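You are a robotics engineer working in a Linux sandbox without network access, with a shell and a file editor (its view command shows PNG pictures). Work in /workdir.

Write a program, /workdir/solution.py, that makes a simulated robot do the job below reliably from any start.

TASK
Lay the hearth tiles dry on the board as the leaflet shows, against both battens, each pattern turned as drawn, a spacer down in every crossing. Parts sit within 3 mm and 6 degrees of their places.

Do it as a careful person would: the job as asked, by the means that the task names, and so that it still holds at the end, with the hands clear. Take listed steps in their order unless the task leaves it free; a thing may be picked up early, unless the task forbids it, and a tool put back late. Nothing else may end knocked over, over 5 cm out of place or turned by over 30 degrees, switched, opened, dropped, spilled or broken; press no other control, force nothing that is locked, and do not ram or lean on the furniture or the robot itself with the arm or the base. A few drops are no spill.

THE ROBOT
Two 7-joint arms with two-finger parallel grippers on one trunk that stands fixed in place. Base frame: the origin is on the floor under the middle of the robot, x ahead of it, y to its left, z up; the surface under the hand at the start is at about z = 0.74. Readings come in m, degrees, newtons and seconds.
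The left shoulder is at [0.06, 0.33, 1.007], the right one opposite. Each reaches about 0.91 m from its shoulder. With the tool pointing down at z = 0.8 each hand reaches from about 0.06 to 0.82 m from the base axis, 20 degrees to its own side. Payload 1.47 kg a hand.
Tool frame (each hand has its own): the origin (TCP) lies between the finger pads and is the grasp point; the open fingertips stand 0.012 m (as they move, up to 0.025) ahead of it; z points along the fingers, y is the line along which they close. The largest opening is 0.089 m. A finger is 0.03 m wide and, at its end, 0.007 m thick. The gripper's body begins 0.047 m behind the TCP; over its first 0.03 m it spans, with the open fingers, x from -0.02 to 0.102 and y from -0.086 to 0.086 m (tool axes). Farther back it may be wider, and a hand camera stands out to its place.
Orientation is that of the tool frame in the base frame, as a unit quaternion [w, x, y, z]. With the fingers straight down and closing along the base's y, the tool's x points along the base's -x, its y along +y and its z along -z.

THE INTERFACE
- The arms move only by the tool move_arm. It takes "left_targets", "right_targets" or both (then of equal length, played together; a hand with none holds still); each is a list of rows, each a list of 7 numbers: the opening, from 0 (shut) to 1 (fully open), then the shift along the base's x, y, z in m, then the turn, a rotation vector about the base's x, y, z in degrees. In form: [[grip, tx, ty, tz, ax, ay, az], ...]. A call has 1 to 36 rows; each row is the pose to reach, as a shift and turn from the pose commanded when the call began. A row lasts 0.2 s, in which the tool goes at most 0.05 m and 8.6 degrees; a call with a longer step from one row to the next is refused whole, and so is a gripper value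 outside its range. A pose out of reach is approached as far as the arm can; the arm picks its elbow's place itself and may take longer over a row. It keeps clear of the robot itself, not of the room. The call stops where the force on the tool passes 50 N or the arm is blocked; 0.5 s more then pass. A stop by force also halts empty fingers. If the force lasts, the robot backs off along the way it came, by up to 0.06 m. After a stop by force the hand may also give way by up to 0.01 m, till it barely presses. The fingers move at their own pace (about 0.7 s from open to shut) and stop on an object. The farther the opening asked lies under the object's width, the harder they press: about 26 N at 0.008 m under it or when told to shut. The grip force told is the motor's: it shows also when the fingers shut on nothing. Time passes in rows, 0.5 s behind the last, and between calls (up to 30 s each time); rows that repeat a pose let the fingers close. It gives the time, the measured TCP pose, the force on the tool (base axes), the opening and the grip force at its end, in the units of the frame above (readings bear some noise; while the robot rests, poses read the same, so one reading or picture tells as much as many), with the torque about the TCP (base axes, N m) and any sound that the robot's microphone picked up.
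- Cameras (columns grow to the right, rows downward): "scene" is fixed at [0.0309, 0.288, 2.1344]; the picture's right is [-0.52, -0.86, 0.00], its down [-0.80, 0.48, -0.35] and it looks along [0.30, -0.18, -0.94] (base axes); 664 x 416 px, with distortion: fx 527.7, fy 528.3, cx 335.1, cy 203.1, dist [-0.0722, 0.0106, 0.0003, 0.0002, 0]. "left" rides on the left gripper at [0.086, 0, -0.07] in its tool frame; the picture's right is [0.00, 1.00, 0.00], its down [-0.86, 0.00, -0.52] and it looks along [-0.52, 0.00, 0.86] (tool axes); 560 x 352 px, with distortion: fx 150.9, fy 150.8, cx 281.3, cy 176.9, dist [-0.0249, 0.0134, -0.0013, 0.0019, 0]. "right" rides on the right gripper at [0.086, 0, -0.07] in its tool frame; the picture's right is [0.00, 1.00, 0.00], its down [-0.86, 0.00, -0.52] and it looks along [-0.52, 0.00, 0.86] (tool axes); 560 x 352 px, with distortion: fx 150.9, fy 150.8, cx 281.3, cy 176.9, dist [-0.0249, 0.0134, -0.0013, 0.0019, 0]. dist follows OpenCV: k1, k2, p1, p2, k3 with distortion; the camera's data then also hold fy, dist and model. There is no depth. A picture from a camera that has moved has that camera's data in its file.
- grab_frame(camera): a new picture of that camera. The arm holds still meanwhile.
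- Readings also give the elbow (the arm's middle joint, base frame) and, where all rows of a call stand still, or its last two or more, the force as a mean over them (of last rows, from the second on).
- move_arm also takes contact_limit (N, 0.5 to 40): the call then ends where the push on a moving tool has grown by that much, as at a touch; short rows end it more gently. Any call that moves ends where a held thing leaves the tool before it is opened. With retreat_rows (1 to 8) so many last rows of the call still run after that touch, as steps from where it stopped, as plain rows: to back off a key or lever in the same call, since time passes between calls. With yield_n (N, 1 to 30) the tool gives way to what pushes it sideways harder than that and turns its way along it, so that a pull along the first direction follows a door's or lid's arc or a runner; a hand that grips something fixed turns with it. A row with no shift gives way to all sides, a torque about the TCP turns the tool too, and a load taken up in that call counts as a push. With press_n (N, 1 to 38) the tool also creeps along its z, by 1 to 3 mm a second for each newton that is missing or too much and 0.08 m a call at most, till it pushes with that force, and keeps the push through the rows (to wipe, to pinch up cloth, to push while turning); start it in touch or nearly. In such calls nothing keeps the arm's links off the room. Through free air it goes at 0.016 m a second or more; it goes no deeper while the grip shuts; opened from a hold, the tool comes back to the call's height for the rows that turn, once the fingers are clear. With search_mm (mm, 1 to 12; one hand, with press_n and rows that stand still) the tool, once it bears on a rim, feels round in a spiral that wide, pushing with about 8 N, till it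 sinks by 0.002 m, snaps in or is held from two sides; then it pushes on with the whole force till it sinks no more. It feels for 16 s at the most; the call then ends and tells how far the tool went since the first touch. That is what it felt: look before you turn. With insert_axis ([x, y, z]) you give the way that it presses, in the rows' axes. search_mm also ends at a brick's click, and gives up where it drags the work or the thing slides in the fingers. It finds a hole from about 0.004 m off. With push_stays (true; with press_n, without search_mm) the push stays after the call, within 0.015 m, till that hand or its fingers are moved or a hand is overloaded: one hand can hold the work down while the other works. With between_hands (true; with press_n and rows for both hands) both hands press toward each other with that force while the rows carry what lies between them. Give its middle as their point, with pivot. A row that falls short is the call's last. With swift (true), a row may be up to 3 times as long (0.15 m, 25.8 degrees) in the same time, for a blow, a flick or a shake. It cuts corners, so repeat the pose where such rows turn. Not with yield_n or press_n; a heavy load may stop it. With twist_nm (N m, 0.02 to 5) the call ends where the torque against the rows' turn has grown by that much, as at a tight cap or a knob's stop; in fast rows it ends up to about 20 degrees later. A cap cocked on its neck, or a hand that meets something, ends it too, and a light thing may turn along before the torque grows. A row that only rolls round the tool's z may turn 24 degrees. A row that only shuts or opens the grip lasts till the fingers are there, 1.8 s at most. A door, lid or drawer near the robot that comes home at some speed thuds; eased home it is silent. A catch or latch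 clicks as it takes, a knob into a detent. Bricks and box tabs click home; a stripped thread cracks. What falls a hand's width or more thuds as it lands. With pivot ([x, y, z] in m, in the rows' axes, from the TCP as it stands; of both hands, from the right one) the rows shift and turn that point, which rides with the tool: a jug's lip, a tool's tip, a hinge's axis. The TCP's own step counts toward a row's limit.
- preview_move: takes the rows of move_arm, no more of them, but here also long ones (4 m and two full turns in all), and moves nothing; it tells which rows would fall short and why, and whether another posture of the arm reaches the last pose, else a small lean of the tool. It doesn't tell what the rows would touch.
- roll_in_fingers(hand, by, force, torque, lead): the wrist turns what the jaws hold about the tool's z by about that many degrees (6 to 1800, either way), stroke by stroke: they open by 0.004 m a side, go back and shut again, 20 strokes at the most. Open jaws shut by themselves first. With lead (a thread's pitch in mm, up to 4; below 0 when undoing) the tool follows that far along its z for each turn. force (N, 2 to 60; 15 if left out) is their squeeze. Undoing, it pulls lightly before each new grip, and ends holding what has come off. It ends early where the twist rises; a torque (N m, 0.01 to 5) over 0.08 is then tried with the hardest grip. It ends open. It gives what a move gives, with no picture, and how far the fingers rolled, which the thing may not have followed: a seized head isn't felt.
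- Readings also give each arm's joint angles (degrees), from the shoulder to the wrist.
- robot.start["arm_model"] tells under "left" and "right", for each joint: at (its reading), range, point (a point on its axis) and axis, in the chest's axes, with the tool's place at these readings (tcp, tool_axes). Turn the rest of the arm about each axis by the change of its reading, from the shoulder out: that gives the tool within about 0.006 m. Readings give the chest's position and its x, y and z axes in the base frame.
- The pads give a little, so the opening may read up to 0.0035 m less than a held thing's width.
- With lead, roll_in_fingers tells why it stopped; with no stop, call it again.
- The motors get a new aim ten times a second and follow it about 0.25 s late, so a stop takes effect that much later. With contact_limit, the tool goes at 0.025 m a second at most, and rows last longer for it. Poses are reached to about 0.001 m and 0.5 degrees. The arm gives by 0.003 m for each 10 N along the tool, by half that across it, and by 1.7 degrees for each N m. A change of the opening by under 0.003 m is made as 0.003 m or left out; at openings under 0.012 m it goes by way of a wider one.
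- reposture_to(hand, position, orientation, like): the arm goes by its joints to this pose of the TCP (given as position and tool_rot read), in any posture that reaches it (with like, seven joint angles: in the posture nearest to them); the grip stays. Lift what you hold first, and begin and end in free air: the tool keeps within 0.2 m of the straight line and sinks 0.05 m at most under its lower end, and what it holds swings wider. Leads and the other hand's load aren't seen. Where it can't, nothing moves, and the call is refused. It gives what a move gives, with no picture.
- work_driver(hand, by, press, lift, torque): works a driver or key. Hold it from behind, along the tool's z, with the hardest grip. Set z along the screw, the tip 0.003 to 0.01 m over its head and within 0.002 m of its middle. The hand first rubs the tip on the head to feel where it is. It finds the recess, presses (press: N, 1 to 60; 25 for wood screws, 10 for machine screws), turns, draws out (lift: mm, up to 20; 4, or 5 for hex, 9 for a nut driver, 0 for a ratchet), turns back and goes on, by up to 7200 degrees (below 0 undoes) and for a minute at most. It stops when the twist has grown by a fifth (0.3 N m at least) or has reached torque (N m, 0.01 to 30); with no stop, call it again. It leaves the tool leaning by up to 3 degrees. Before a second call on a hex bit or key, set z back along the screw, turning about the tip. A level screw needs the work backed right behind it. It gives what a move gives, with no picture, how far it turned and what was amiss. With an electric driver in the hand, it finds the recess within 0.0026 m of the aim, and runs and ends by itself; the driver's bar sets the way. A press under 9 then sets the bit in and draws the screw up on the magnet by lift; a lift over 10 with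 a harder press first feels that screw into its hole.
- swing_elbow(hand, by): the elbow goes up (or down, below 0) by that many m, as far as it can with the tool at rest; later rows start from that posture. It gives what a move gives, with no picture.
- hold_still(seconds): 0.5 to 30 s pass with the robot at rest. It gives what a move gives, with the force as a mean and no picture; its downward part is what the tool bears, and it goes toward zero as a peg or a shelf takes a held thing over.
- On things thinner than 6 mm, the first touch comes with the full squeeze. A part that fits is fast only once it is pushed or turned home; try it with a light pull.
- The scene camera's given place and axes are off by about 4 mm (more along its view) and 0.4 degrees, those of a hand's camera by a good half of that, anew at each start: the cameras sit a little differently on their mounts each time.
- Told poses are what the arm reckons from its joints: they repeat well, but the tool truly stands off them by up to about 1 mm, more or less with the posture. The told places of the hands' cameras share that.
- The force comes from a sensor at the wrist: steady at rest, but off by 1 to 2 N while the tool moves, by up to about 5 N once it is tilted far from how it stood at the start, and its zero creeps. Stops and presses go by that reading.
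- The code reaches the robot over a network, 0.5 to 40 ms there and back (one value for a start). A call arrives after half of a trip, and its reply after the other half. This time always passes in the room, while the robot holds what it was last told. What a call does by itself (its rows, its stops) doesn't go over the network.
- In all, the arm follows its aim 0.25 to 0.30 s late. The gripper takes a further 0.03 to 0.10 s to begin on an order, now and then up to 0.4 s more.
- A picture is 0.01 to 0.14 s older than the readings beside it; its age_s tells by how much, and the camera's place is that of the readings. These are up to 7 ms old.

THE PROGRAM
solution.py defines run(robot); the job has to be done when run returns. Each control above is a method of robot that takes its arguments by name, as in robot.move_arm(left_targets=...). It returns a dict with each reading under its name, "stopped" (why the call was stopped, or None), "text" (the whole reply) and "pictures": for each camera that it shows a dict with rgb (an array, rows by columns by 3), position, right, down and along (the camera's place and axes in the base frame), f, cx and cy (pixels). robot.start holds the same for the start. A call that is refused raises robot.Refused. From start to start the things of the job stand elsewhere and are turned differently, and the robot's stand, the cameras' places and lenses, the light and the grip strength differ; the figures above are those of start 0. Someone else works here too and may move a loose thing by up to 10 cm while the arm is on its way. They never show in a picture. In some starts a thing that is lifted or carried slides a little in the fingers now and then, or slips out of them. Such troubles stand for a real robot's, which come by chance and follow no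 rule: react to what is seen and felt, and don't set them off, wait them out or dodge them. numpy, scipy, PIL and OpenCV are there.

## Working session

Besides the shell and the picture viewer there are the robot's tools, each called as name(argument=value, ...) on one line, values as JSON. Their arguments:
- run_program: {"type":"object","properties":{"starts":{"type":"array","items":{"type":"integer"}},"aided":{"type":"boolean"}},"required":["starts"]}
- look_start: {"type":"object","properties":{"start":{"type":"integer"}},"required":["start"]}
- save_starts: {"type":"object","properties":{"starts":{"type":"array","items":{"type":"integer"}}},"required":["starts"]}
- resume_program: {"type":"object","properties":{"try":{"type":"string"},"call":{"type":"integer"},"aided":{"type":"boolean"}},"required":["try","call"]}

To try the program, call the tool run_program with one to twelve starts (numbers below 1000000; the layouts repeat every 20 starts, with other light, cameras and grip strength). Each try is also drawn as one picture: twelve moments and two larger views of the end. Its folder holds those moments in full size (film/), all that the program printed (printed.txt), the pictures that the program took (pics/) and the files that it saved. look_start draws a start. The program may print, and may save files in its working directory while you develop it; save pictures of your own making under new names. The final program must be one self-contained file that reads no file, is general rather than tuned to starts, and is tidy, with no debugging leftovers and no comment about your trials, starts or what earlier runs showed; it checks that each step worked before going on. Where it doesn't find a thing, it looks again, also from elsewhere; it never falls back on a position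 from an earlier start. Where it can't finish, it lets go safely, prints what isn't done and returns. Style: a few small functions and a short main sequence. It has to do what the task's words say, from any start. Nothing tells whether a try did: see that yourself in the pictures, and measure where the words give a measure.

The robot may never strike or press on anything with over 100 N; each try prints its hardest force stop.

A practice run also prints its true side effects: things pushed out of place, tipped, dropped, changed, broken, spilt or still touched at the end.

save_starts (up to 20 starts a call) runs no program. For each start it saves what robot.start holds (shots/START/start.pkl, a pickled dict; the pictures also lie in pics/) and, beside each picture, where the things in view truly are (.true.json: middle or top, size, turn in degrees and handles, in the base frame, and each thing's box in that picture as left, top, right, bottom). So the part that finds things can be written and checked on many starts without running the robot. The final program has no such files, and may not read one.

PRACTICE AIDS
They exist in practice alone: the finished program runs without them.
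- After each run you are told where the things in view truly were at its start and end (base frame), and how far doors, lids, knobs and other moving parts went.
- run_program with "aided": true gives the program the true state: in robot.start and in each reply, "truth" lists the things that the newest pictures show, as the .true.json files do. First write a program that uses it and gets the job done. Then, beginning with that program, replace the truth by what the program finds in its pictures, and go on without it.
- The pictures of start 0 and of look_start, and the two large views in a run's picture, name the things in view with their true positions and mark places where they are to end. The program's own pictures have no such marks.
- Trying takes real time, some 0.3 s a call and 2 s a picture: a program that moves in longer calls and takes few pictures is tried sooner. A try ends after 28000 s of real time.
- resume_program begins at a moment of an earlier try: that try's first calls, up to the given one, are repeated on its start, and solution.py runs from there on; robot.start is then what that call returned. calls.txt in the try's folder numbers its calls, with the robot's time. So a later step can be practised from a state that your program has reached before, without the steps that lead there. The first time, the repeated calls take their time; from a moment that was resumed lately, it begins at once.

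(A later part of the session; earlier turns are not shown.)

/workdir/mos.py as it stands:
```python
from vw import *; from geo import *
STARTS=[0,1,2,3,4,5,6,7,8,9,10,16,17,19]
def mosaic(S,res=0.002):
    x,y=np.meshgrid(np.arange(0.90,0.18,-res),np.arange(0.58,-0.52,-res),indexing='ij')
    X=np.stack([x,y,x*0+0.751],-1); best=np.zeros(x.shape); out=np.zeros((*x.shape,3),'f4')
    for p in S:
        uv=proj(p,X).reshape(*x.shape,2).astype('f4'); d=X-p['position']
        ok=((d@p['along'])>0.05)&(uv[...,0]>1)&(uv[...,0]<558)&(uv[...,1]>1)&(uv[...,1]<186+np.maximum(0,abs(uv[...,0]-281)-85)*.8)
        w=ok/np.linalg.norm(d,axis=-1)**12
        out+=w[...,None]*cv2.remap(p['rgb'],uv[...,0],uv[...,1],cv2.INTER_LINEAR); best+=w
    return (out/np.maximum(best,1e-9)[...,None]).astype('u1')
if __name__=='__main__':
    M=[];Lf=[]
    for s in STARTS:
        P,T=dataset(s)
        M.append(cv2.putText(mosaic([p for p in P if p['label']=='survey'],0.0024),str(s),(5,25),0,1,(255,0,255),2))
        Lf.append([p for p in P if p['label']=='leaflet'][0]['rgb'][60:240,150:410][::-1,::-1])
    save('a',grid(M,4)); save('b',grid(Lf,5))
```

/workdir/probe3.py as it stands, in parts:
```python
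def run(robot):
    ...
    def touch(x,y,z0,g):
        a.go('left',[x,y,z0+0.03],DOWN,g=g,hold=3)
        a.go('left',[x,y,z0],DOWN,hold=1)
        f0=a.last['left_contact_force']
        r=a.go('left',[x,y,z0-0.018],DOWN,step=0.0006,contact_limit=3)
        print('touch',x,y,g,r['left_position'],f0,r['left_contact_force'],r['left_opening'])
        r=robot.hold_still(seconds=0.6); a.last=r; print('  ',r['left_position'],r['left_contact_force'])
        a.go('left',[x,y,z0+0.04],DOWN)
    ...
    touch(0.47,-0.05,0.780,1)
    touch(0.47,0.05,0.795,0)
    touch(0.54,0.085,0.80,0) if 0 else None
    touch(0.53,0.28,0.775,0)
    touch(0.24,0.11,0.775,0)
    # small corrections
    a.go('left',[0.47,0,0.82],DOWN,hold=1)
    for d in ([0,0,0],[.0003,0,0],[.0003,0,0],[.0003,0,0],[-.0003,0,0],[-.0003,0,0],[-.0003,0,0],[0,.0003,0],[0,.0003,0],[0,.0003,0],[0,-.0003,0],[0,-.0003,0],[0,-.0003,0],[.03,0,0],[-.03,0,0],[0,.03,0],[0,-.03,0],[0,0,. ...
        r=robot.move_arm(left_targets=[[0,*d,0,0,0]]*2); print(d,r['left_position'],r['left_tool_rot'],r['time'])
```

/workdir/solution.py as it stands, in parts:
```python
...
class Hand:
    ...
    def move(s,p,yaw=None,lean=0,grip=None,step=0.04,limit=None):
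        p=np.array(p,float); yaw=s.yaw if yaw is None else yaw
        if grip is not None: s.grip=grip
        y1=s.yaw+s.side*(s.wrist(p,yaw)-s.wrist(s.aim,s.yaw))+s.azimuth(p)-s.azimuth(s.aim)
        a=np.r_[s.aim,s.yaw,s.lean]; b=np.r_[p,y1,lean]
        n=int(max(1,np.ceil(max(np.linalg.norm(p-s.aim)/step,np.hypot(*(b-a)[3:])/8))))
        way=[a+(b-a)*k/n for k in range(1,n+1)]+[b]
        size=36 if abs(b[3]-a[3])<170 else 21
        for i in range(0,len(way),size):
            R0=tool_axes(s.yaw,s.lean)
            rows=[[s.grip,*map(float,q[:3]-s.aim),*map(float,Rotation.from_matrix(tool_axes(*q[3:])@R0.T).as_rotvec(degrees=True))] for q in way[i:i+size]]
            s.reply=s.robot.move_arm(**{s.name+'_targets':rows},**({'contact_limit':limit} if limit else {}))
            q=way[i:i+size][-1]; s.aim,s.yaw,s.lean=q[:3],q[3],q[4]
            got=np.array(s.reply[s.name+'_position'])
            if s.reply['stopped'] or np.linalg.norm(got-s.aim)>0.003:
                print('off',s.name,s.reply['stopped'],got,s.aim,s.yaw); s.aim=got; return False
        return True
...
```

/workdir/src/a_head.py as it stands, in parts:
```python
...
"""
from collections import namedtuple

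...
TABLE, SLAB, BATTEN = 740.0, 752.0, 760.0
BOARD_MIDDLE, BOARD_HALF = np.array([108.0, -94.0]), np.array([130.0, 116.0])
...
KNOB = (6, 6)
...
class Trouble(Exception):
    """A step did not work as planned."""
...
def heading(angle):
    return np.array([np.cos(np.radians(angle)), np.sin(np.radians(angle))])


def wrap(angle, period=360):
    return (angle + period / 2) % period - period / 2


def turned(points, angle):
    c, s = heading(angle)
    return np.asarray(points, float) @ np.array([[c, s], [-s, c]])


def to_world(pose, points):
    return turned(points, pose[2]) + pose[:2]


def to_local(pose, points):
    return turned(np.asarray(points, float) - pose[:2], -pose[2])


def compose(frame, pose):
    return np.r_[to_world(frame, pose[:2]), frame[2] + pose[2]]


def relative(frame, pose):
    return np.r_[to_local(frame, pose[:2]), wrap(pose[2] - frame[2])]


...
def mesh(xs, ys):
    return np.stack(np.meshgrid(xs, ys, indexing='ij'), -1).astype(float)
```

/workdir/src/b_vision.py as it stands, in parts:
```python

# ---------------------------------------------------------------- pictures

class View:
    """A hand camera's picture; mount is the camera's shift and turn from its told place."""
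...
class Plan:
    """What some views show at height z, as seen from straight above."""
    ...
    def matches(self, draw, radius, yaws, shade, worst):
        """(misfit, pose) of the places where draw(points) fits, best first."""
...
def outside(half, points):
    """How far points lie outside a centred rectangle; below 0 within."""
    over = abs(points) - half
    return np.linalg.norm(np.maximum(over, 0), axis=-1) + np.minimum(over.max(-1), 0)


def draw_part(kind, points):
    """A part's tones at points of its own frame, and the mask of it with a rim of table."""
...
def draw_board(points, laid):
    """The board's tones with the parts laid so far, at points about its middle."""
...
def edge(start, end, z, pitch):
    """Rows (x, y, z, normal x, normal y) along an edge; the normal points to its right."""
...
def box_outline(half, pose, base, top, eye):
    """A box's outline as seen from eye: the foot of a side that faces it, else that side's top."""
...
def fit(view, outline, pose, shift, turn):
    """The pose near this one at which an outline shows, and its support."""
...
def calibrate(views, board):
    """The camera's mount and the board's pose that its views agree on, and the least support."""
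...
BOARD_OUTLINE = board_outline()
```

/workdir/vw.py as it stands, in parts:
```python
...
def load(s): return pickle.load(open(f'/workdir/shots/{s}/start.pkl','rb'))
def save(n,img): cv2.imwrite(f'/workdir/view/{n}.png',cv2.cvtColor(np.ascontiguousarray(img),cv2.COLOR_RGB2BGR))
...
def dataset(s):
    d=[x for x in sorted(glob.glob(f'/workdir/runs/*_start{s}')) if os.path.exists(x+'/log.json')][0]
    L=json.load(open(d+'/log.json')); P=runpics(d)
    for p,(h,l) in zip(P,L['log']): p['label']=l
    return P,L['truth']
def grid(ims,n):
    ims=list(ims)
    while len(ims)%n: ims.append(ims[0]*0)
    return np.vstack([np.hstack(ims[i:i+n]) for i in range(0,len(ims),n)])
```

```bash
cd /workdir && cat > src/c_hand.py <<'EOF'


# ---------------------------------------------------------------- hands
# A stance is the TCP's (x, y, z, yaw, lean). At yaw 0 the camera is on the robot's side of the
# fingers, which close along y; a lean swings the fingertips away from the camera.

CAMERA = np.array([86.0, 0.0, -70.0])
HULL = np.array([(x, y, z) for xs, half, z in (((-15, 15), 45, 25), ((-20, 102), 86, -47), ((-45, 120), 86, -130))
                 for x in np.linspace(*xs, 3) for y in (-half, 0, half)])
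FINGER = 7.5
CRUISE = 820.0


def tool_axes(stance):
    (c, s), (u, v) = heading(stance[3]), heading(stance[4])
    return np.array([[-c * u, -s, c * v], [-s * u, c, s * v], [-v, 0, -u]])


def tip_length(opening):
    return np.interp(opening, (0, 12, 52, 62, 89), (25, 25.5, 23.3, 21.2, 13))


def tips_at(xy, z, yaw, lean, opening):
    """The stance that has the fingertips at xy and their lowest corner at height z."""
    ahead, down = heading(lean)[::-1] * tip_length(opening)
    corner = 12 * abs(np.sin(np.radians(lean)))
    return np.r_[xy - ahead * heading(yaw), z + down + corner, yaw, lean]


def raised(stance, by):
    return stance + (0, 0, by, 0, 0)


class Hand:
    def __init__(self, robot, name):
        self.robot, self.name, self.side = robot, name, 1 if name == 'left' else -1
        self.shoulder = np.array([60.0, 330.0 * self.side, 1007.0])
        self.home = np.array([330.0, 420.0 * self.side, 990.0, 60.0 * self.side, 0.0])
        self.mount, self.rise, self.asked = np.zeros(6), 0.0, 89.0
        self.read(robot.start, 1)

    def read(self, reply, trust):
        """Take in a reply, and draw the aim that share of the way toward the measured pose."""
        w, x, y, z = reply[self.name + '_tool_rot']
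        turn = Rotation.from_quat([x, y, z, w])
        self.position = 1000 * np.array(reply[self.name + '_position']) - (0, 0, self.rise)
        self.opening = 1000 * reply[self.name + '_opening']
        if trust == 1:
            self.aim, self.turn = self.position, turn
        self.aim = self.aim + trust * (self.position - self.aim)
        self.turn = Rotation.from_rotvec(trust * (turn * self.turn.inv()).as_rotvec()) * self.turn

    @property
    def stance(self):
        axes = self.turn.as_matrix()
        yaw = np.degrees(np.arctan2(-axes[0, 1], axes[1, 1]))
        return np.r_[self.aim, yaw, np.degrees(np.arcsin(-axes[2, 0]))]

    def bearing(self, point):
        return np.degrees(np.arctan2(point[1] - self.shoulder[1], point[0] - self.shoulder[0]))

    def wrist(self, stance):
        """The wrist's angle; it cannot pass through 0."""
        return self.side * (stance[3] - self.bearing(stance)) % 360

    def strain(self, stance):
        """A cost that grows toward the limits of the arm."""
        hub = stance[:3] - 247 * tool_axes(stance)[:, 2] - self.shoulder
        far, near = np.linalg.norm(hub), np.linalg.norm(hub[:2])
        return (np.interp(far, (650, 705, 720), (0, 3, 100)) + np.interp(near, (130, 160, 260), (100, 4, 0))
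                + np.interp(abs(self.wrist(stance) - 180), (150, 163, 170), (0, 1, 100))
                + abs(stance[4]) / 5 + max(0, -self.side * stance[1] - 30) / 40)

    def path(self, stances, step):
        """Stances at most a row apart that lead through these."""
        rows = [self.stance]
        for goal in stances:
            last, goal = rows[-1], np.array(goal, float)
            goal[3] = (last[3] + self.side * (self.wrist(goal) - self.wrist(last))
                       + self.bearing(goal) - self.bearing(last))
            count = max(np.linalg.norm((goal - last)[:3]) / step, np.linalg.norm((goal - last)[3:]) / 8)
            rows += [*np.linspace(last, goal, int(count) + 2)[1:], goal]
        return rows[1:]

    def run_rows(self, rows, **options):
        """Play one call's stances; False if it was stopped."""
        turns = Rotation.from_matrix([tool_axes(row) for row in rows]) * self.turn.inv()
        targets = np.c_[np.full(len(rows), self.asked / 89), (np.array(rows)[:, :3] - self.aim) / 1000,
                        turns.as_rotvec(degrees=True)]
        reply = self.robot.move_arm(**{self.name + '_targets': targets.tolist()}, **options)
        self.aim, self.turn = rows[-1][:3], turns[-1] * self.turn
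        self.read(reply, 0.3)
        arrived = not reply['stopped'] and np.linalg.norm(self.position - rows[-1][:3]) < 3
        if not arrived:
            self.read(reply, 1)
        return arrived

    def feel(self, *stances, step=40, opening=None, **options):
        """Move through these stances; False if something stopped the hand on the way."""
        if opening is not None:
            self.asked = opening
        rows = self.path(stances, step)
        while rows:
            count = 36 if np.ptp([row[3] for row in [self.stance] + rows[:36]]) < 160 else 20
            if not self.run_rows(rows[:count], **options):
                return False
            rows = rows[count:]
        return True

    def move(self, *stances, **options):
        if not self.feel(*stances, **options):
            raise Trouble(f'the {self.name} hand did not get through')

    def set_fingers(self, opening):
        self.asked = opening
        reply = self.robot.move_arm(**{self.name + '_targets': [[opening / 89] + [0] * 6] * 3})
        self.read(reply, 0)

    def unfold(self):
        """Take up the posture that leaves the wrist its whole range."""
        x, y, z, w = Rotation.from_matrix(tool_axes(self.home)).as_quat()
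        self.read(self.robot.reposture_to(hand=self.name, position=(self.home[:3] / 1000).tolist(),
                                          orientation=[w, x, y, z], like=[30, -20, -20, 125, -10, 75, -115]), 1)

    def view(self):
        reply = self.robot.grab_frame(camera=self.name)
        self.read(reply, 0)
        return View(reply['pictures'][self.name], self.mount, self.rise)
EOF
cat > src/d_job.py <<'EOF'


# ---------------------------------------------------------------- the work place

Part = namedtuple('Part', 'kind pose')
LEANS = (0, 6, -6, 12, -12, 20, -20)
FIELD = (180, -560), (900, 620)


def find_parts(plan, kinds, step=10):
    """The parts of these kinds that a plan shows, the surest first."""
    found = []
    for kind in kinds:
        shape = KINDS[kind]
        yaws = np.arange(0, shape.symmetry, step / 2 if kind == 'strip' else step)
        found += [(misfit, Part(kind, pose)) for misfit, pose in plan.matches(
            lambda points: draw_part(kind, points), np.hypot(*shape.half) + 8, yaws, shape.shade, shape.worst)]
    parts = []
    for _, part in sorted(found, key=lambda match: match[0]):
        if all(outside(KINDS[other.kind].half, to_local(other.pose, part.pose[:2])) > 8 for other in parts):
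            parts.append(part)
    return parts


def large(mask, width):
    """What is left of a mask where it is at least that many cells wide."""
    return cv2.morphologyEx(mask.astype('u1'), cv2.MORPH_OPEN, np.ones((width, width), 'u1')) > 0


class Site:
    """The two hands, and what is known of the table."""

    def __init__(self, robot):
        self.hands = [Hand(robot, 'right'), Hand(robot, 'left')]
        self.hand = self.hands[0]
        self.board, self.room = None, None
        self.loose, self.laid, self.failed = [], [], []

    # ---- getting about

    def headroom(self, stance):
        """How far the gripper keeps from the things that stand up or lean back, like the leaflet."""
        if self.room is None:
            return 100.0
        points = stance[:3] + HULL @ tool_axes(stance).T
        points[:, 0] -= 0.45 * (points[:, 2] - TABLE)
        return ndimage.map_coordinates(self.room, ((points[:, :2] - FIELD[0]) / 2).T, order=0, mode='nearest').min()

    def finger_room(self, stance, opening, target):
        """How far the lowered fingers keep from the board and the loose parts other than target."""
        prints = mesh(np.linspace(-15, 15, 5), np.outer((-1, 1), (opening / 2, opening / 2 + FINGER)).ravel())
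        prints = to_world(np.r_[stance[:2] + 23 * tool_axes(stance)[:2, 2], stance[3]], prints)
        room = [outside(KINDS[part.kind].half, to_local(part.pose, prints)).min() - 4 * (part.kind == 'spacer')
                for part in self.loose if part is not target]
        if stance[2] - tip_length(opening) < SLAB:
            room.append(outside(BOARD_HALF, to_local(self.board, prints) - BOARD_MIDDLE).min())
        return min(room, default=100)

    def cost(self, hand, stance):
        setbacks = sum(name == hand.name and np.linalg.norm(old[:3] - stance[:3]) < 40
                       and abs(wrap(old[3] - stance[3])) < 40 for name, old in self.failed)
        return hand.strain(stance) + np.interp(self.headroom(stance), (0, 8, 35), (30, 5, 0)) + 6 * setbacks

    def travel(self, hand, goal, opening=None, height=CRUISE):
        """Rise, cross at that height, drawing back from tall things as needed, and come down to goal."""
        if hand is not self.hand:
            self.travel(self.hand, self.hand.home)
            self.hand = hand
        start = hand.stance
        ends = [raised(end, max(0, height - end[2])) for end in (start, goal)]

        def route(back):
            lane = max(start[0], goal[0]) - back
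            way = [ends[0], *(np.r_[min(end[0], lane), end[1:]] for end in ends), ends[1], goal]
            return [b for a, b in zip([start] + way, way) if abs(b - a).max() > 0.01] or [goal]

        def worst(back):
            return max(self.cost(hand, row) for row in hand.path(route(back), 40)) + back / 60

        hand.move(*route(min(range(0, 200, 40), key=worst)), opening=opening)

    def look(self, hand, point, yaw, height=890, lead=0, opening=None):
        """A view from over point, at about that yaw, with the point lead toward the fingers."""
        stances = [np.r_[point + (CAMERA[0] - lead) * heading(yaw + by), height + CAMERA[2], yaw + by, 0]
                   for by in range(-180, 180, 15)]
        self.travel(hand, min(stances, key=lambda s: self.cost(hand, s) + abs(s[3] - yaw) / 45), opening)
        return hand.view()

    # ---- finding things

    def find_board(self, views):
        plan = Plan(views, *FIELD, SLAB, 4)
        found = plan.matches(lambda points: draw_board(points, self.laid), 190, np.arange(0, 360, 3), 0.1, 0.4)
        if not found:
            raise Trouble('the board is not to be seen')
        self.board = compose(found[0][1], np.r_[-BOARD_MIDDLE, 0])

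    def survey(self, x=490):
        """Sweep the table with both hands for the board, the loose parts and what stands tall."""
        views = []
        for hand in sorted(self.hands, key=lambda hand: hand is not self.hand):
            for y in (330, 110, -110):
                views.append(self.look(hand, np.array([x, y * hand.side]), 90 * hand.side, 1010))
        self.find_board(views)
        plan = Plan(views, *FIELD, TABLE + 11)
        off_board = outside(BOARD_HALF, to_local(self.board, plan.xy) - BOARD_MIDDLE) > 4
        cold = large(plan.tones[..., 1] < -0.1, 3) & off_board
        bulk = ndimage.binary_propagation(large(cold, 30), mask=large(cold, 9))
        table = large(plan.seen & (np.linalg.norm(plan.tones[..., :2], axis=-1) < 0.13), 25)
        tall = np.maximum.accumulate(large(bulk & np.maximum.accumulate(table), 9))
        self.room = ndimage.distance_transform_edt(~tall) * plan.step
        usable = off_board & plan.seen & ~bulk & ~tall
        self.loose = [part for part in find_parts(plan, KINDS)
                      if usable[tuple(np.round((part.pose[:2] - FIELD[0]) / plan.step).astype(int))]]
        debug_survey(self, plan, tall, bulk)

    def gauge(self, hand):
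        """Find the board's height by touch, and the camera's mount from views of the board."""
        middle = to_world(self.board, BOARD_MIDDLE)
        self.find_board([self.look(hand, middle, 90 * hand.side, 990, 50, 0)])
        middle, bearing = to_world(self.board, BOARD_MIDDLE), hand.bearing(middle)
        near = middle - 45 * heading(bearing)
        above = tips_at(near, SLAB + 12, bearing + 90 * hand.side, 0, 0)
        self.travel(hand, above, 0)
        if hand.feel(raised(above, -24), step=0.8, contact_limit=3):
            raise Trouble('the board is not to be felt')
        rise = hand.position[2] + 12 - above[2]
        hand.rise, hand.aim = hand.rise + rise, hand.aim - (0, 0, rise)
        views = [self.look(hand, middle - back * heading(bearing), bearing + turn * hand.side, height)
                 for back, turn, height in ((70, 25, 900), (90, 25, 990), (30, 115, 990), (30, 115, 890),
                                            (0, 205, 890), (0, 205, 960))]
        self.find_board(views)
        mount, board, agreed = calibrate(views, self.board)
        log('gauge', hand.name, rise, mount, board, agreed)
        if agreed < 0.75:
            raise Trouble('the views of the board disagree')
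        hand.mount, self.board = mount, board

    def look_at_work(self, hand, point, yaw, lead=0, opening=None, height=890):
        """A view from over a point of the board, which also keeps the board's pose up to date."""
        view = self.look(hand, to_world(self.board, point), yaw, height, lead, opening)
        board, agreed = fit(view, BOARD_OUTLINE, self.board, 3, 0.6)
        log('  board', hand.name, relative(self.board, board), agreed)
        self.board = board
        return view


def measure(view, kind, pose, base, shift, turn):
    """The exact pose of a part that stands on base near that pose, and the support for it."""
    top = base + KINDS[kind].height
    half, foot = (KNOB, top) if kind == 'spacer' else (KINDS[kind].half, base)
    for reach in ((shift, turn), (1.5, 2)):
        pose, agreed = fit(view, box_outline(half, pose, foot, top, view.eye), pose, *reach)
    return pose, agreed


# ---------------------------------------------------------------- taking and putting down

def grip_width(kind):
    return 2 * (KNOB if kind == 'spacer' else KINDS[kind].half)[1]


def grip_stance(kind, pose, base, quarter, lean):
    depth = 15.5 if kind == 'spacer' else 2.0
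    return tips_at(pose[:2], base + depth, pose[2] + quarter, lean, grip_width(kind))


def landing(kind, place, quarter):
    """Where a part is put down: short of its place, with room for the finger on the inner side."""
    if kind == 'spacer':
        return place
    closing = abs(heading(place[2] + quarter + 90)) > 0.5
    return place + np.r_[np.where(closing, 14, 8) * (1, -1), 0]


def transfers(site, hand, part, place):
    """(cost, stance to take it, stance to put it down, pose it lands in) for each way of moving a part."""
    kind, width = part.kind, grip_width(part.kind)
    for quarter in range(0, 360, 180 if kind == 'strip' else 90):
        for lean in LEANS:
            take = grip_stance(kind, part.pose, TABLE, quarter, lean)
            cost = site.cost(hand, take)
            cost += np.interp(site.finger_room(take, width + 10, part), (-5, 1, 4, 12), (40, 10, 2, 0))
            for twist in range(0, 360, KINDS[kind].symmetry):
                lands = landing(kind, place + (0, 0, twist), quarter)
                put = grip_stance(kind, compose(site.board, lands), SLAB + 2.4 * (kind == 'spacer'), quarter, lean)
                effort = np.linalg.norm(put[:2] - take[:2]) / 100 + abs(hand.wrist(put) - hand.wrist(take)) / 180
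                yield cost + site.cost(hand, put) + effort, take, put, lands


def best_transfer(site, hand, part, place):
    return min(transfers(site, hand, part, place), key=lambda way: way[0])


def inspect(site, hand, part, yaw):
    """Look closely at a loose part; gives it as it lies now."""
    kind, shape = part.kind, KINDS[part.kind]
    lead = max(0, shape.half[0] - 26)
    for _ in range(3):
        view = site.look(hand, part.pose[:2], yaw, lead=lead, opening=grip_width(kind) + 10)
        plan = Plan([view], part.pose[:2] - 150, part.pose[:2] + 150, TABLE + shape.height, 1.5)
        seen = min(find_parts(plan, [kind], 7.5), default=None,
                   key=lambda other: np.linalg.norm(other.pose[:2] - part.pose[:2]))
        site.loose = [other for other in site.loose if other is not part]
        if seen is None:
            break
        pose, agreed = measure(view, kind, seen.pose, TABLE, 4, 8)
        log('  inspect', kind, pose, pose - part.pose, agreed)
        moved, part = np.linalg.norm(pose[:2] - part.pose[:2]), Part(kind, pose)
        site.loose.append(part)
        if moved < (4 if kind == 'spacer' else 12) and agreed > 0.5:
            return part
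    raise Trouble(f'no {kind} part lies where one was seen')


def pick(site, kind, place):
    """Pick up the handiest part of a kind; gives the stance and the pose to put it down in."""
    choices = [(best_transfer(site, hand, part, place), hand, part)
               for part in site.loose if part.kind == kind for hand in site.hands]
    if not choices:
        raise Trouble(f'no {kind} part is to be seen')
    way, hand, part = min(choices, key=lambda choice: choice[0][0])
    part = inspect(site, hand, part, way[1][3])
    cost, take, put, lands = best_transfer(site, hand, part, place)
    log('  pick', hand.name, cost, take, put)
    width = grip_width(kind)
    site.travel(hand, raised(take, 32), width + 10)
    if not hand.feel(take, step=3, contact_limit=5):
        site.failed.append((hand.name, take))
        raise Trouble(f'the fingers met something beside the {kind} part')
    hand.set_fingers(max(0, width - 10))
    site.loose = [other for other in site.loose if other is not part]
    log('  grip', hand.opening, hand.position - take[:3])
    if not -4 < hand.opening - width < 2.5:
        hand.set_fingers(width + 10)
        raise Trouble(f'the {kind} part is not in the grip')
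    return put, lands


def set_down(site, kind, put):
    """Carry the part in the hand to where it is to land, and let go of it there."""
    hand = site.hand
    site.travel(hand, raised(put, 15), height=put[2] + 22)
    debug_view(hand, 'held')
    touched = not hand.feel(raised(put, -5), step=1, contact_limit=3)
    log('  down', touched, hand.position - put[:3], hand.opening)
    if not touched or hand.position[2] > put[2] + 6:
        raise Trouble(f'the {kind} part did not come down on the board')
    hand.set_fingers(grip_width(kind) + 6)


# ---------------------------------------------------------------- laying

INWARD = np.array([[-1.0, 0.0], [0.0, 1.0]])


def push_stance(site, kind, pose, place, axis, short, flip, lean):
    """The stance in which the shut fingers' back has a part that far short of its place along an axis."""
    half = KINDS[kind].half
    point = pose[:2] - INWARD[1 - axis] * max(0, 18 - half[1 - axis])
    point[axis] = place[axis]
    point -= INWARD[axis] * (half[axis] + FINGER + short)
    return tips_at(to_world(site.board, point), SLAB + 2, site.board[2] + 90 * (1 - axis) + flip, lean, 0)


def nudge(site, kind, pose, place):
    """Push a part that lies short of its place home, first toward one batten, then the other."""
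    lead = max(0, KINDS[kind].half[0] - 26)
    for turn in range(8):
        axis = turn % 2
        if turn > 1 and (INWARD @ (place - pose)[:2])[axis] < 0.5:
            continue
        ways = [(hand, flip, lean) for hand in site.hands for flip in (0, 180) for lean in LEANS]
        hand, flip, lean = min(ways, key=lambda way: 3 * (way[0] is not site.hand) + site.cost(
            way[0], push_stance(site, kind, pose, place, axis, 0, *way[1:])))
        yaw = push_stance(site, kind, pose, place, axis, 0, flip, lean)[3]
        view = site.look_at_work(hand, pose[:2], yaw, lead, 0)
        found, agreed = measure(view, kind, compose(site.board, pose), SLAB, 7, 6)
        pose = relative(site.board, found)
        pose[2] = place[2] + wrap(pose[2] - place[2], KINDS[kind].symmetry)
        log('  seen', pose - place, agreed)
        short = (INWARD @ (place - pose)[:2])[axis]
        skew = KINDS[kind].half[1 - axis] * abs(np.sin(np.radians(pose[2] - place[2])))
        start = push_stance(site, kind, pose, place, axis, short + skew + 4, flip, lean)
        end = push_stance(site, kind, pose, place, axis, 0, flip, lean)
        site.travel(hand, raised(start, 16), 0)
        hand.move(start, step=3, contact_limit=5)
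        free = hand.feel(end, step=1.5, contact_limit=4)
        at = to_local(site.board, hand.position[:2]) - to_local(site.board, end[:2])
        hand.move(start, raised(start, 20))
        pose[axis], pose[2] = place[axis], place[2]
        view = site.look_at_work(hand, pose[:2], yaw, lead, 0)
        found, agreed = measure(view, kind, compose(site.board, pose), SLAB, 4, 4)
        pose = relative(site.board, found)
        pose[2] = place[2] + wrap(pose[2] - place[2], KINDS[kind].symmetry)
        log('  PUSH', hand.name, kind, axis, round(wrap(yaw)), lean, free, place[:2], 'finger', at[axis], 'part', pose - place, agreed)
    return pose


def lay_tile(site, kind, place):
    put, lands = pick(site, kind, place)
    set_down(site, kind, put)
    site.laid.append(Part(kind, nudge(site, kind, lands, place)))


def crossing_outline():
    arm = [edge((25, JOINT / 2), (4, JOINT / 2), SLAB + 11, 5), edge((4, -JOINT / 2), (25, -JOINT / 2), SLAB + 11, 5)]
    arm = np.vstack(arm)
    return np.vstack([np.c_[turned(arm[:, :2], a), arm[:, 2], turned(arm[:, 3:], a)] for a in (0, 90, 180, 270)])


def set_spacer(site, kind, place):
    put, lands = pick(site, kind, place)
    hand = site.hand
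    debug_view(hand, 'gripped')
    aimed = compose(site.board, lands)
    view = site.look_at_work(hand, place[:2], put[3], height=900)
    crossing, agreed = fit(view, crossing_outline(), compose(site.board, lands), 2.5, 2)
    log('  crossing', relative(site.board, crossing) - lands, agreed)
    put = put + np.r_[crossing[:2] - aimed[:2], 0, wrap(crossing[2] - aimed[2]), 0]
    for shift in [(0, 0), (0, 0), (1, 0), (-1, 0), (0, 1), (0, -1), (1, 1), (-1, -1), (1, -1), (-1, 1)]:
        aim = put + np.r_[turned(shift, crossing[2]), 0, 0, 0]
        site.travel(hand, raised(aim, 14), height=put[2] + 30)
        debug_view(hand, 'held')
        hand.feel(raised(aim, -4), step=0.8, contact_limit=3)
        log('  insert', shift, hand.position - put[:3])
        if hand.position[2] < put[2] + 2.5:
            hand.set_fingers(22)
            site.laid.append(Part(kind, place))
            return
    raise Trouble('the spacer does not go into its crossing')


# ---------------------------------------------------------------- the job

JOINT = 3.4


def leaflet():
    """The leaflet's parts with their places on the board, in its order."""
    pitch = 52 + JOINT
    rows = [[('corner', 0), ('red', 0), ('red', 0), ('corner', -90)],
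            [('star', 0), ('blue', 0), ('blue', 180), ('star', 0)],
            [('corner', 90), ('red', 0), ('red', 0), ('corner', 180)]]
    for r, row in enumerate(rows):
        for c, (kind, yaw) in enumerate(row):
            yield kind, np.array([26 + pitch * c, -26 - pitch * r, yaw])
        for c in range(1, 4) if r else ():
            yield 'spacer', np.array([pitch * c - JOINT / 2, JOINT / 2 - pitch * r, 0])
    length, width = 2 * np.array(KINDS['strip'].half)
    for c in range(2):
        yield 'strip', np.array([length / 2 + (length + 1.5) * c, JOINT - 3 * pitch - width / 2 - 0.3, 0])


def run(robot):
    site = Site(robot)
    for hand in site.hands:
        hand.unfold()
    site.survey()
    for hand in site.hands[::-1]:
        for attempt in range(3):
            try:
                site.gauge(hand)
                break
            except Trouble as trouble:
                log('TROUBLE', trouble)
    site.survey()
    for kind, place in leaflet():
        log(kind, place)
        for attempt in range(3):
            try:
                (set_spacer if kind == 'spacer' else lay_tile)(site, kind, place)
                break
            except Trouble as trouble:
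                log('TROUBLE', trouble)
                debug_view(site.hand, 'trouble')
                if site.hand.asked < site.hand.opening - 4:
                    return
                site.survey()
    for y in (-50, 50):
        site.look(site.hand, to_world(site.board, BOARD_MIDDLE) + (0, y), 90 * site.hand.side, 930)
    site.travel(site.hand, site.hand.home)
EOF
cat > src/z_debug.py <<'EOF'


np.set_printoptions(precision=2, suppress=True, linewidth=200)
COUNT = [0]
def log(*a):
    print(f'[{COUNT[0]}]', *[f'{x:.2f}' if isinstance(x, (float, np.floating)) else x for x in a], flush=True)
def debug_survey(site, plan, tall, bulk):
    img = np.clip(128 + plan.tones[..., [0, 2, 1]] * [200, 110, -200], 0, 255).astype('u1')
    img[tall] //= 2
    img = np.ascontiguousarray(img)
    for part in site.loose:
        pts = (to_world(part.pose, np.array(KINDS[part.kind].half) * [[1, 1], [1, -1], [-1, -1], [-1, 1]]) - FIELD[0]) / plan.step
        cv2.polylines(img, [pts[:, ::-1].astype('i4')], True, (255, 255, 0))
    cv2.imwrite(f'survey{COUNT[0]}.png', img[::-1, ::-1, ::-1])
    log('survey', site.board, {k: sum(p.kind == k for p in site.loose) for k in KINDS})
def debug_view(hand, label):
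    hand.view(); log('  pic', label)
class Spy:
    def __init__(s, robot): s.r = robot; s.start = robot.start; s.Refused = robot.Refused
    def __getattr__(s, name):
        f = getattr(s.r, name)
        def g(**kw):
            COUNT[0] += 1
            r = f(**kw)
            if r.get('stopped') and not kw.get('contact_limit'): log('STOP', r['stopped'])
            if r.get('stopped') and 'force changed' not in str(r['stopped']) and kw.get('contact_limit'): log('STOP', r['stopped'])
            if 'sound' in r['text'] or 'heard' in r['text']: log('SOUND', [l for l in r['text'].split('\n') if 'sound' in l or 'heard' in l])
            return r
        return g
_run = run
def run(robot):
    _run(Spy(robot))
EOF
python - <<'EOF'
h=open('/workdir/src/a_head.py').read()
a=h.index("Kind = "); b=h.index("KNOB")
h=h[:a]+'''# shade is the weight of brightness in matching a kind, worst the misfit that still counts as one.
Kind = namedtuple('Kind', 'half height symmetry shade worst')
KINDS = {
    'corner': Kind((26, 26), 11, 360, 0.2, 0.25),
    'red': Kind((26, 26), 11, 90, 0.2, 0.22),
    'star': Kind((26, 26), 11, 90, 0.5, 0.52),
    'blue': Kind((26, 26), 11, 360, 0.2, 0.17),
    'strip': Kind((53.5, 9), 11, 180, 0.1, 0.3),
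    'spacer': Kind((11, 11), 26, 90, 0.5, 0.4),
}
'''+h[b:]
open('/workdir/src/a_head.py','w').write(h)
EOF
cat > build.sh <<'EOF'
cd /workdir; cat src/a_head.py src/b_vision.py src/c_hand.py src/d_job.py src/z_debug.py > solution.py; python -m pyflakes solution.py 2>/dev/null || python -m py_compile solution.py
EOF
sh build.sh
cat > tv6.py <<'EOF'
exec(open('/workdir/solution.py').read())
from vw import *; import time,sys,pickle
from mos import STARTS
CAL=pickle.load(open('/workdir/cal.pkl','rb'))
class R: pass
ims=[]
os.chdir('/tmp')
for s in STARTS:
    P,T=dataset(s); r=R(); r.start=load(s); site=Site(r)
    V=iter([View(p,CAL[s,p['cam']][0]) for p in P if p['label']=='survey'])
    site.look=lambda *a,**k: next(V)
    COUNT[0]=s; site.survey(); ims.append(cv2.resize(cv2.imread(f'survey{s}.png')[...,::-1],None,fx=.8,fy=.8,interpolation=cv2.INTER_AREA))
save('a',grid(ims,4))
EOF
python tv6.py
```

```text
[0] survey [570. 152. 270.] {'corner': 4, 'red': 4, 'star': 2, 'blue': 2, 'strip': 4, 'spacer': 6}
[1] survey [618.  88. 270.] {'corner': 4, 'red': 4, 'star': 2, 'blue': 2, 'strip': 5, 'spacer': 6}
[2] survey [620.22  92.77 273.  ] {'corner': 4, 'red': 4, 'star': 2, 'blue': 2, 'strip': 5, 'spacer': 6}
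[3] survey [528.22  40.77 273.  ] {'corner': 4, 'red': 4, 'star': 2, 'blue': 2, 'strip': 4, 'spacer': 6}
[4] survey [672.22  52.77 273.  ] {'corner': 4, 'red': 4, 'star': 2, 'blue': 2, 'strip': 4, 'spacer': 6}
[5] survey [572.22 -11.23 273.  ] {'corner': 4, 'red': 4, 'star': 3, 'blue': 2, 'strip': 6, 'spacer': 8}
[6] survey [584.77 133.58 264.  ] {'corner': 4, 'red': 4, 'star': 2, 'blue': 2, 'strip': 11, 'spacer': 6}
[7] survey [642.  -4. 270.] {'corner': 4, 'red': 4, 'star': 2, 'blue': 2, 'strip': 3, 'spacer': 6}
[8] survey [706. 200. 270.] {'corner': 4, 'red': 4, 'star': 2, 'blue': 2, 'strip': 2, 'spacer': 6}
[9] survey [548.22 200.77 273.  ] {'corner': 4, 'red': 4, 'star': 2, 'blue': 2, 'strip': 6, 'spacer': 6}
[10] survey [351.23  32.22   3.  ] {'corner': 4, 'red': 3, 'star': 2, 'blue': 2, 'strip': 4, 'spacer': 6}
[16] survey [726. 160. 270.] {'corner': 4, 'red': 4, 'star': 2, 'blue': 2, 'strip': 2, 'spacer': 6}
[17] survey [699.52  94.93 267.  ] {'corner': 4, 'red': 4, 'star': 2, 'blue': 2, 'strip': 7, 'spacer': 6}
[19] survey [582. 196. 270.] {'corner': 4, 'red': 4, 'star': 2, 'blue': 2, 'strip': 5, 'spacer': 6}
```

View /workdir/view/a.png

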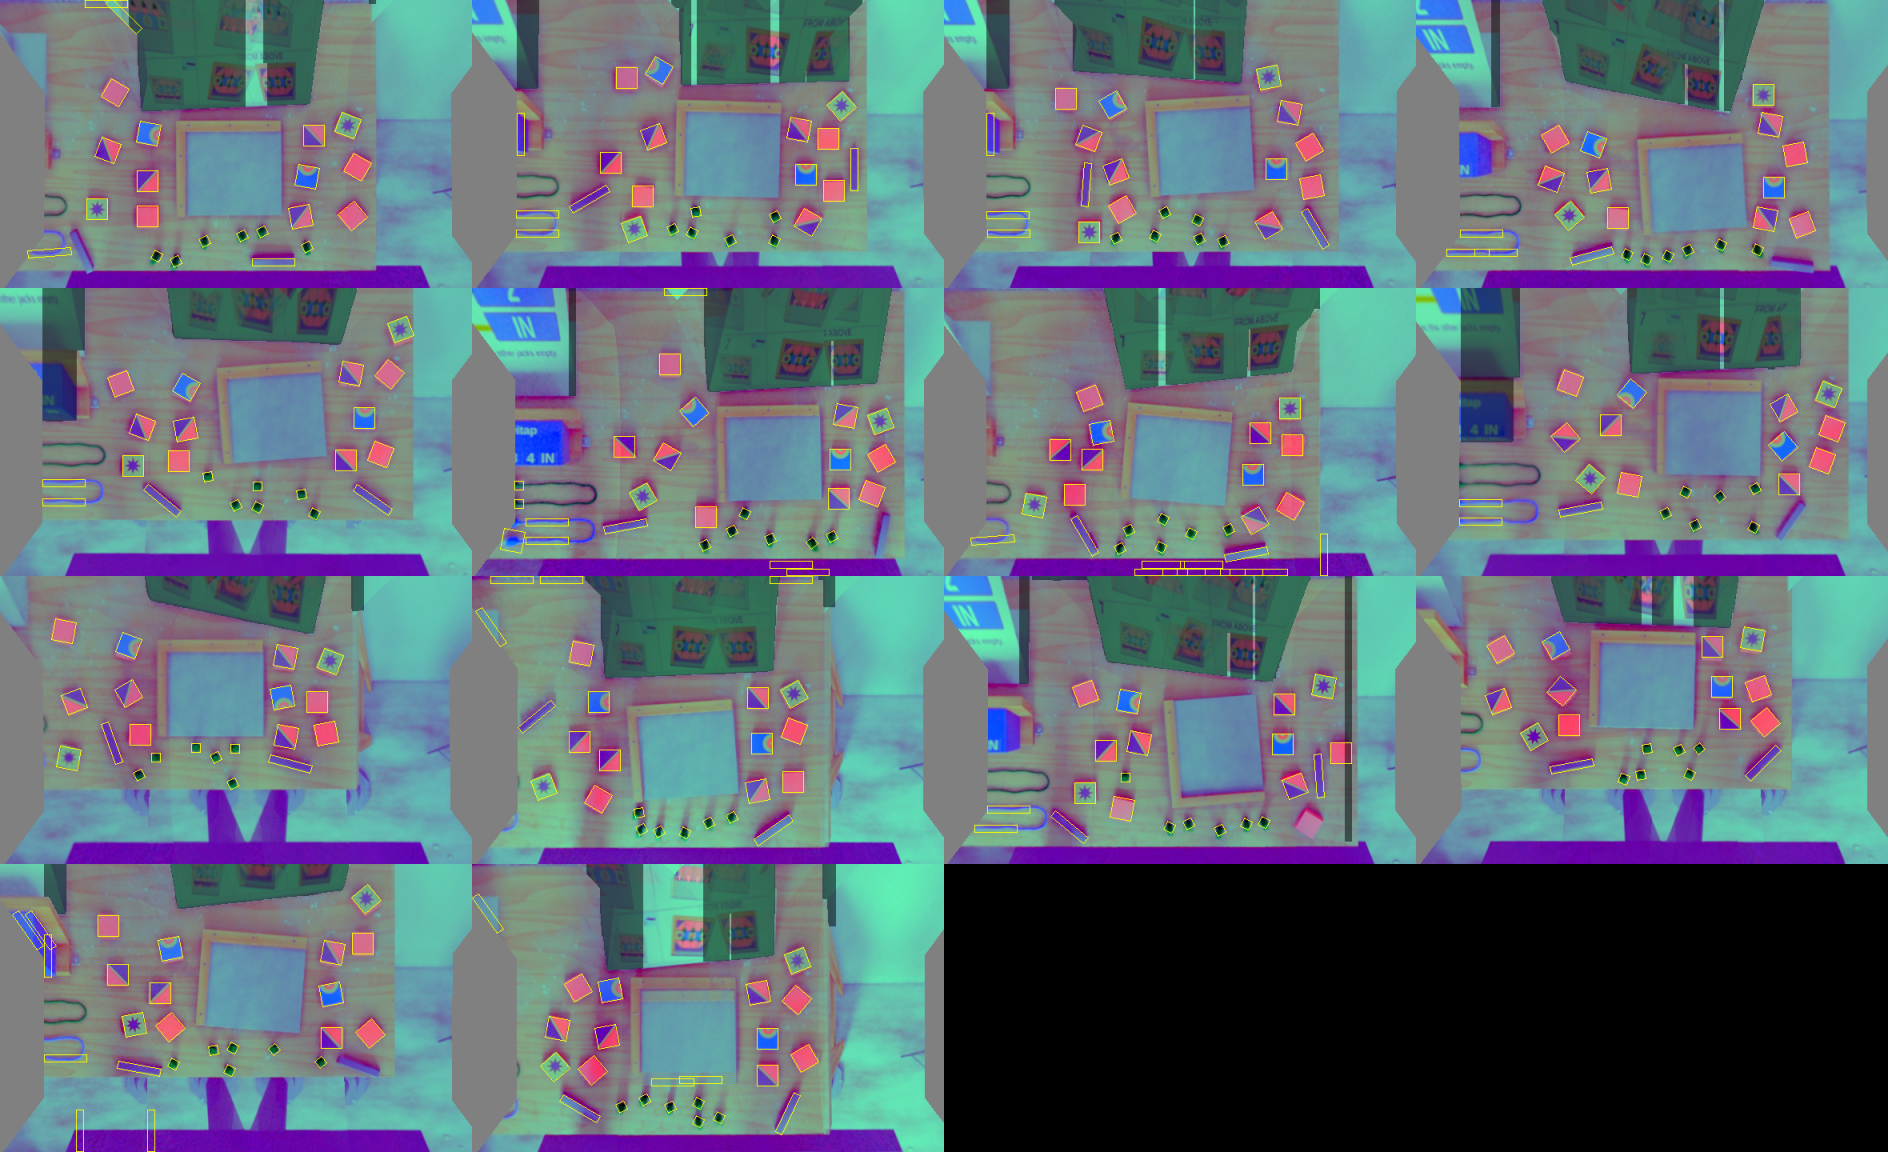

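```bash
cd /workdir && python - <<'EOF'
s=open('src/d_job.py').read()
a=s.index("        plan = Plan(views, *FIELD, TABLE + 11)"); b=s.index("        debug_survey")
s=s[:a]+'''        plan = Plan(views, *FIELD, TABLE + 11)
        wood = large(plan.seen & (np.linalg.norm(plan.tones[..., :2], axis=-1) < 0.13), 15)
        middle, size, yaw = cv2.minAreaRect(plan.xy[wood].astype('f4'))
        free = outside(np.array(size) / 2, to_local(np.r_[middle, yaw], plan.xy)) < -4
        free &= outside(BOARD_HALF, to_local(self.board, plan.xy) - BOARD_MIDDLE) > 4
        cold = free & (plan.tones[..., 1] < -0.1)
        tall = np.maximum.accumulate(ndimage.binary_dilation(large(cold, 21), iterations=20, mask=large(cold, 7)))
        self.room = ndimage.distance_transform_edt(~tall) * plan.step
        free &= plan.seen & ~tall
        parts = [part for part in find_parts(plan, KINDS, 10, 0.25)
                 if free[tuple(np.round((part.pose[:2] - FIELD[0]) / plan.step).astype(int))]]
        parts.sort(key=lambda part: sum(np.linalg.norm(part.pose[:2] - spot) < 15 for spot in self.blanks))
        missing = Counter(kind for kind, _ in leaflet()) - Counter(kind for kind, _ in self.laid)
        self.loose = [part for kind in missing for part in [p for p in parts if p.kind == kind][:missing[kind]]]
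        bulk = None
'''+s[b:]
s=s.replace("def find_parts(plan, kinds, step=10):","def find_parts(plan, kinds, step, leeway=0.0):").replace("shape.shade, shape.worst)]","shape.shade, shape.worst + leeway)]")
s=s.replace("self.loose, self.laid, self.failed = [], [], []","self.loose, self.laid, self.failed, self.blanks = [], [], [], []")
s=s.replace("""    raise Trouble(f'no {kind} part lies where one was seen')""","""    site.blanks.append(part.pose[:2])
    raise Trouble(f'no {kind} part lies where one was seen')""")
open('src/d_job.py','w').write(s)
h=open('src/a_head.py').read()
h=h.replace("import namedtuple","import Counter, namedtuple")
h=h.replace("0.2, 0.25)","0.2, 0.2)").replace("0.2, 0.22)","0.2, 0.15)").replace("0.5, 0.52)","0.5, 0.4)").replace("0.2, 0.17)","0.2, 0.15)").replace("0.1, 0.3)","0.1, 0.2)").replace("0.5, 0.4),\n}","0.5, 0.25),\n}")
open('src/a_head.py','w').write(h)
EOF
sh build.sh; python tv6.py
```

```text
[0] survey [570. 152. 270.] {'corner': 4, 'red': 4, 'star': 2, 'blue': 2, 'strip': 2, 'spacer': 6}
[1] survey [618.  88. 270.] {'corner': 4, 'red': 4, 'star': 1, 'blue': 2, 'strip': 2, 'spacer': 6}
[2] survey [620.22  92.77 273.  ] {'corner': 4, 'red': 4, 'star': 2, 'blue': 2, 'strip': 2, 'spacer': 6}
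[3] survey [528.22  40.77 273.  ] {'corner': 4, 'red': 4, 'star': 2, 'blue': 2, 'strip': 2, 'spacer': 6}
[4] survey [672.22  52.77 273.  ] {'corner': 4, 'red': 4, 'star': 2, 'blue': 2, 'strip': 2, 'spacer': 6}
[5] survey [572.22 -11.23 273.  ] {'corner': 4, 'red': 4, 'star': 2, 'blue': 2, 'strip': 2, 'spacer': 6}
[6] survey [584.77 133.58 264.  ] {'corner': 4, 'red': 4, 'star': 2, 'blue': 2, 'strip': 2, 'spacer': 6}
[7] survey [642.  -4. 270.] {'corner': 4, 'red': 4, 'star': 2, 'blue': 2, 'strip': 2, 'spacer': 6}
[8] survey [706. 200. 270.] {'corner': 4, 'red': 4, 'star': 2, 'blue': 2, 'strip': 2, 'spacer': 6}
[9] survey [548.22 200.77 273.  ] {'corner': 4, 'red': 4, 'star': 2, 'blue': 2, 'strip': 2, 'spacer': 6}
[10] survey [351.23  32.22   3.  ] {'corner': 4, 'red': 2, 'star': 2, 'blue': 1, 'strip': 2, 'spacer': 5}
[16] survey [726. 160. 270.] {'corner': 4, 'red': 4, 'star': 2, 'blue': 2, 'strip': 2, 'spacer': 6}
[17] survey [699.52  94.93 267.  ] {'corner': 4, 'red': 4, 'star': 2, 'blue': 2, 'strip': 2, 'spacer': 6}
[19] survey [582. 196. 270.] {'corner': 4, 'red': 4, 'star': 2, 'blue': 2, 'strip': 2, 'spacer': 6}
```

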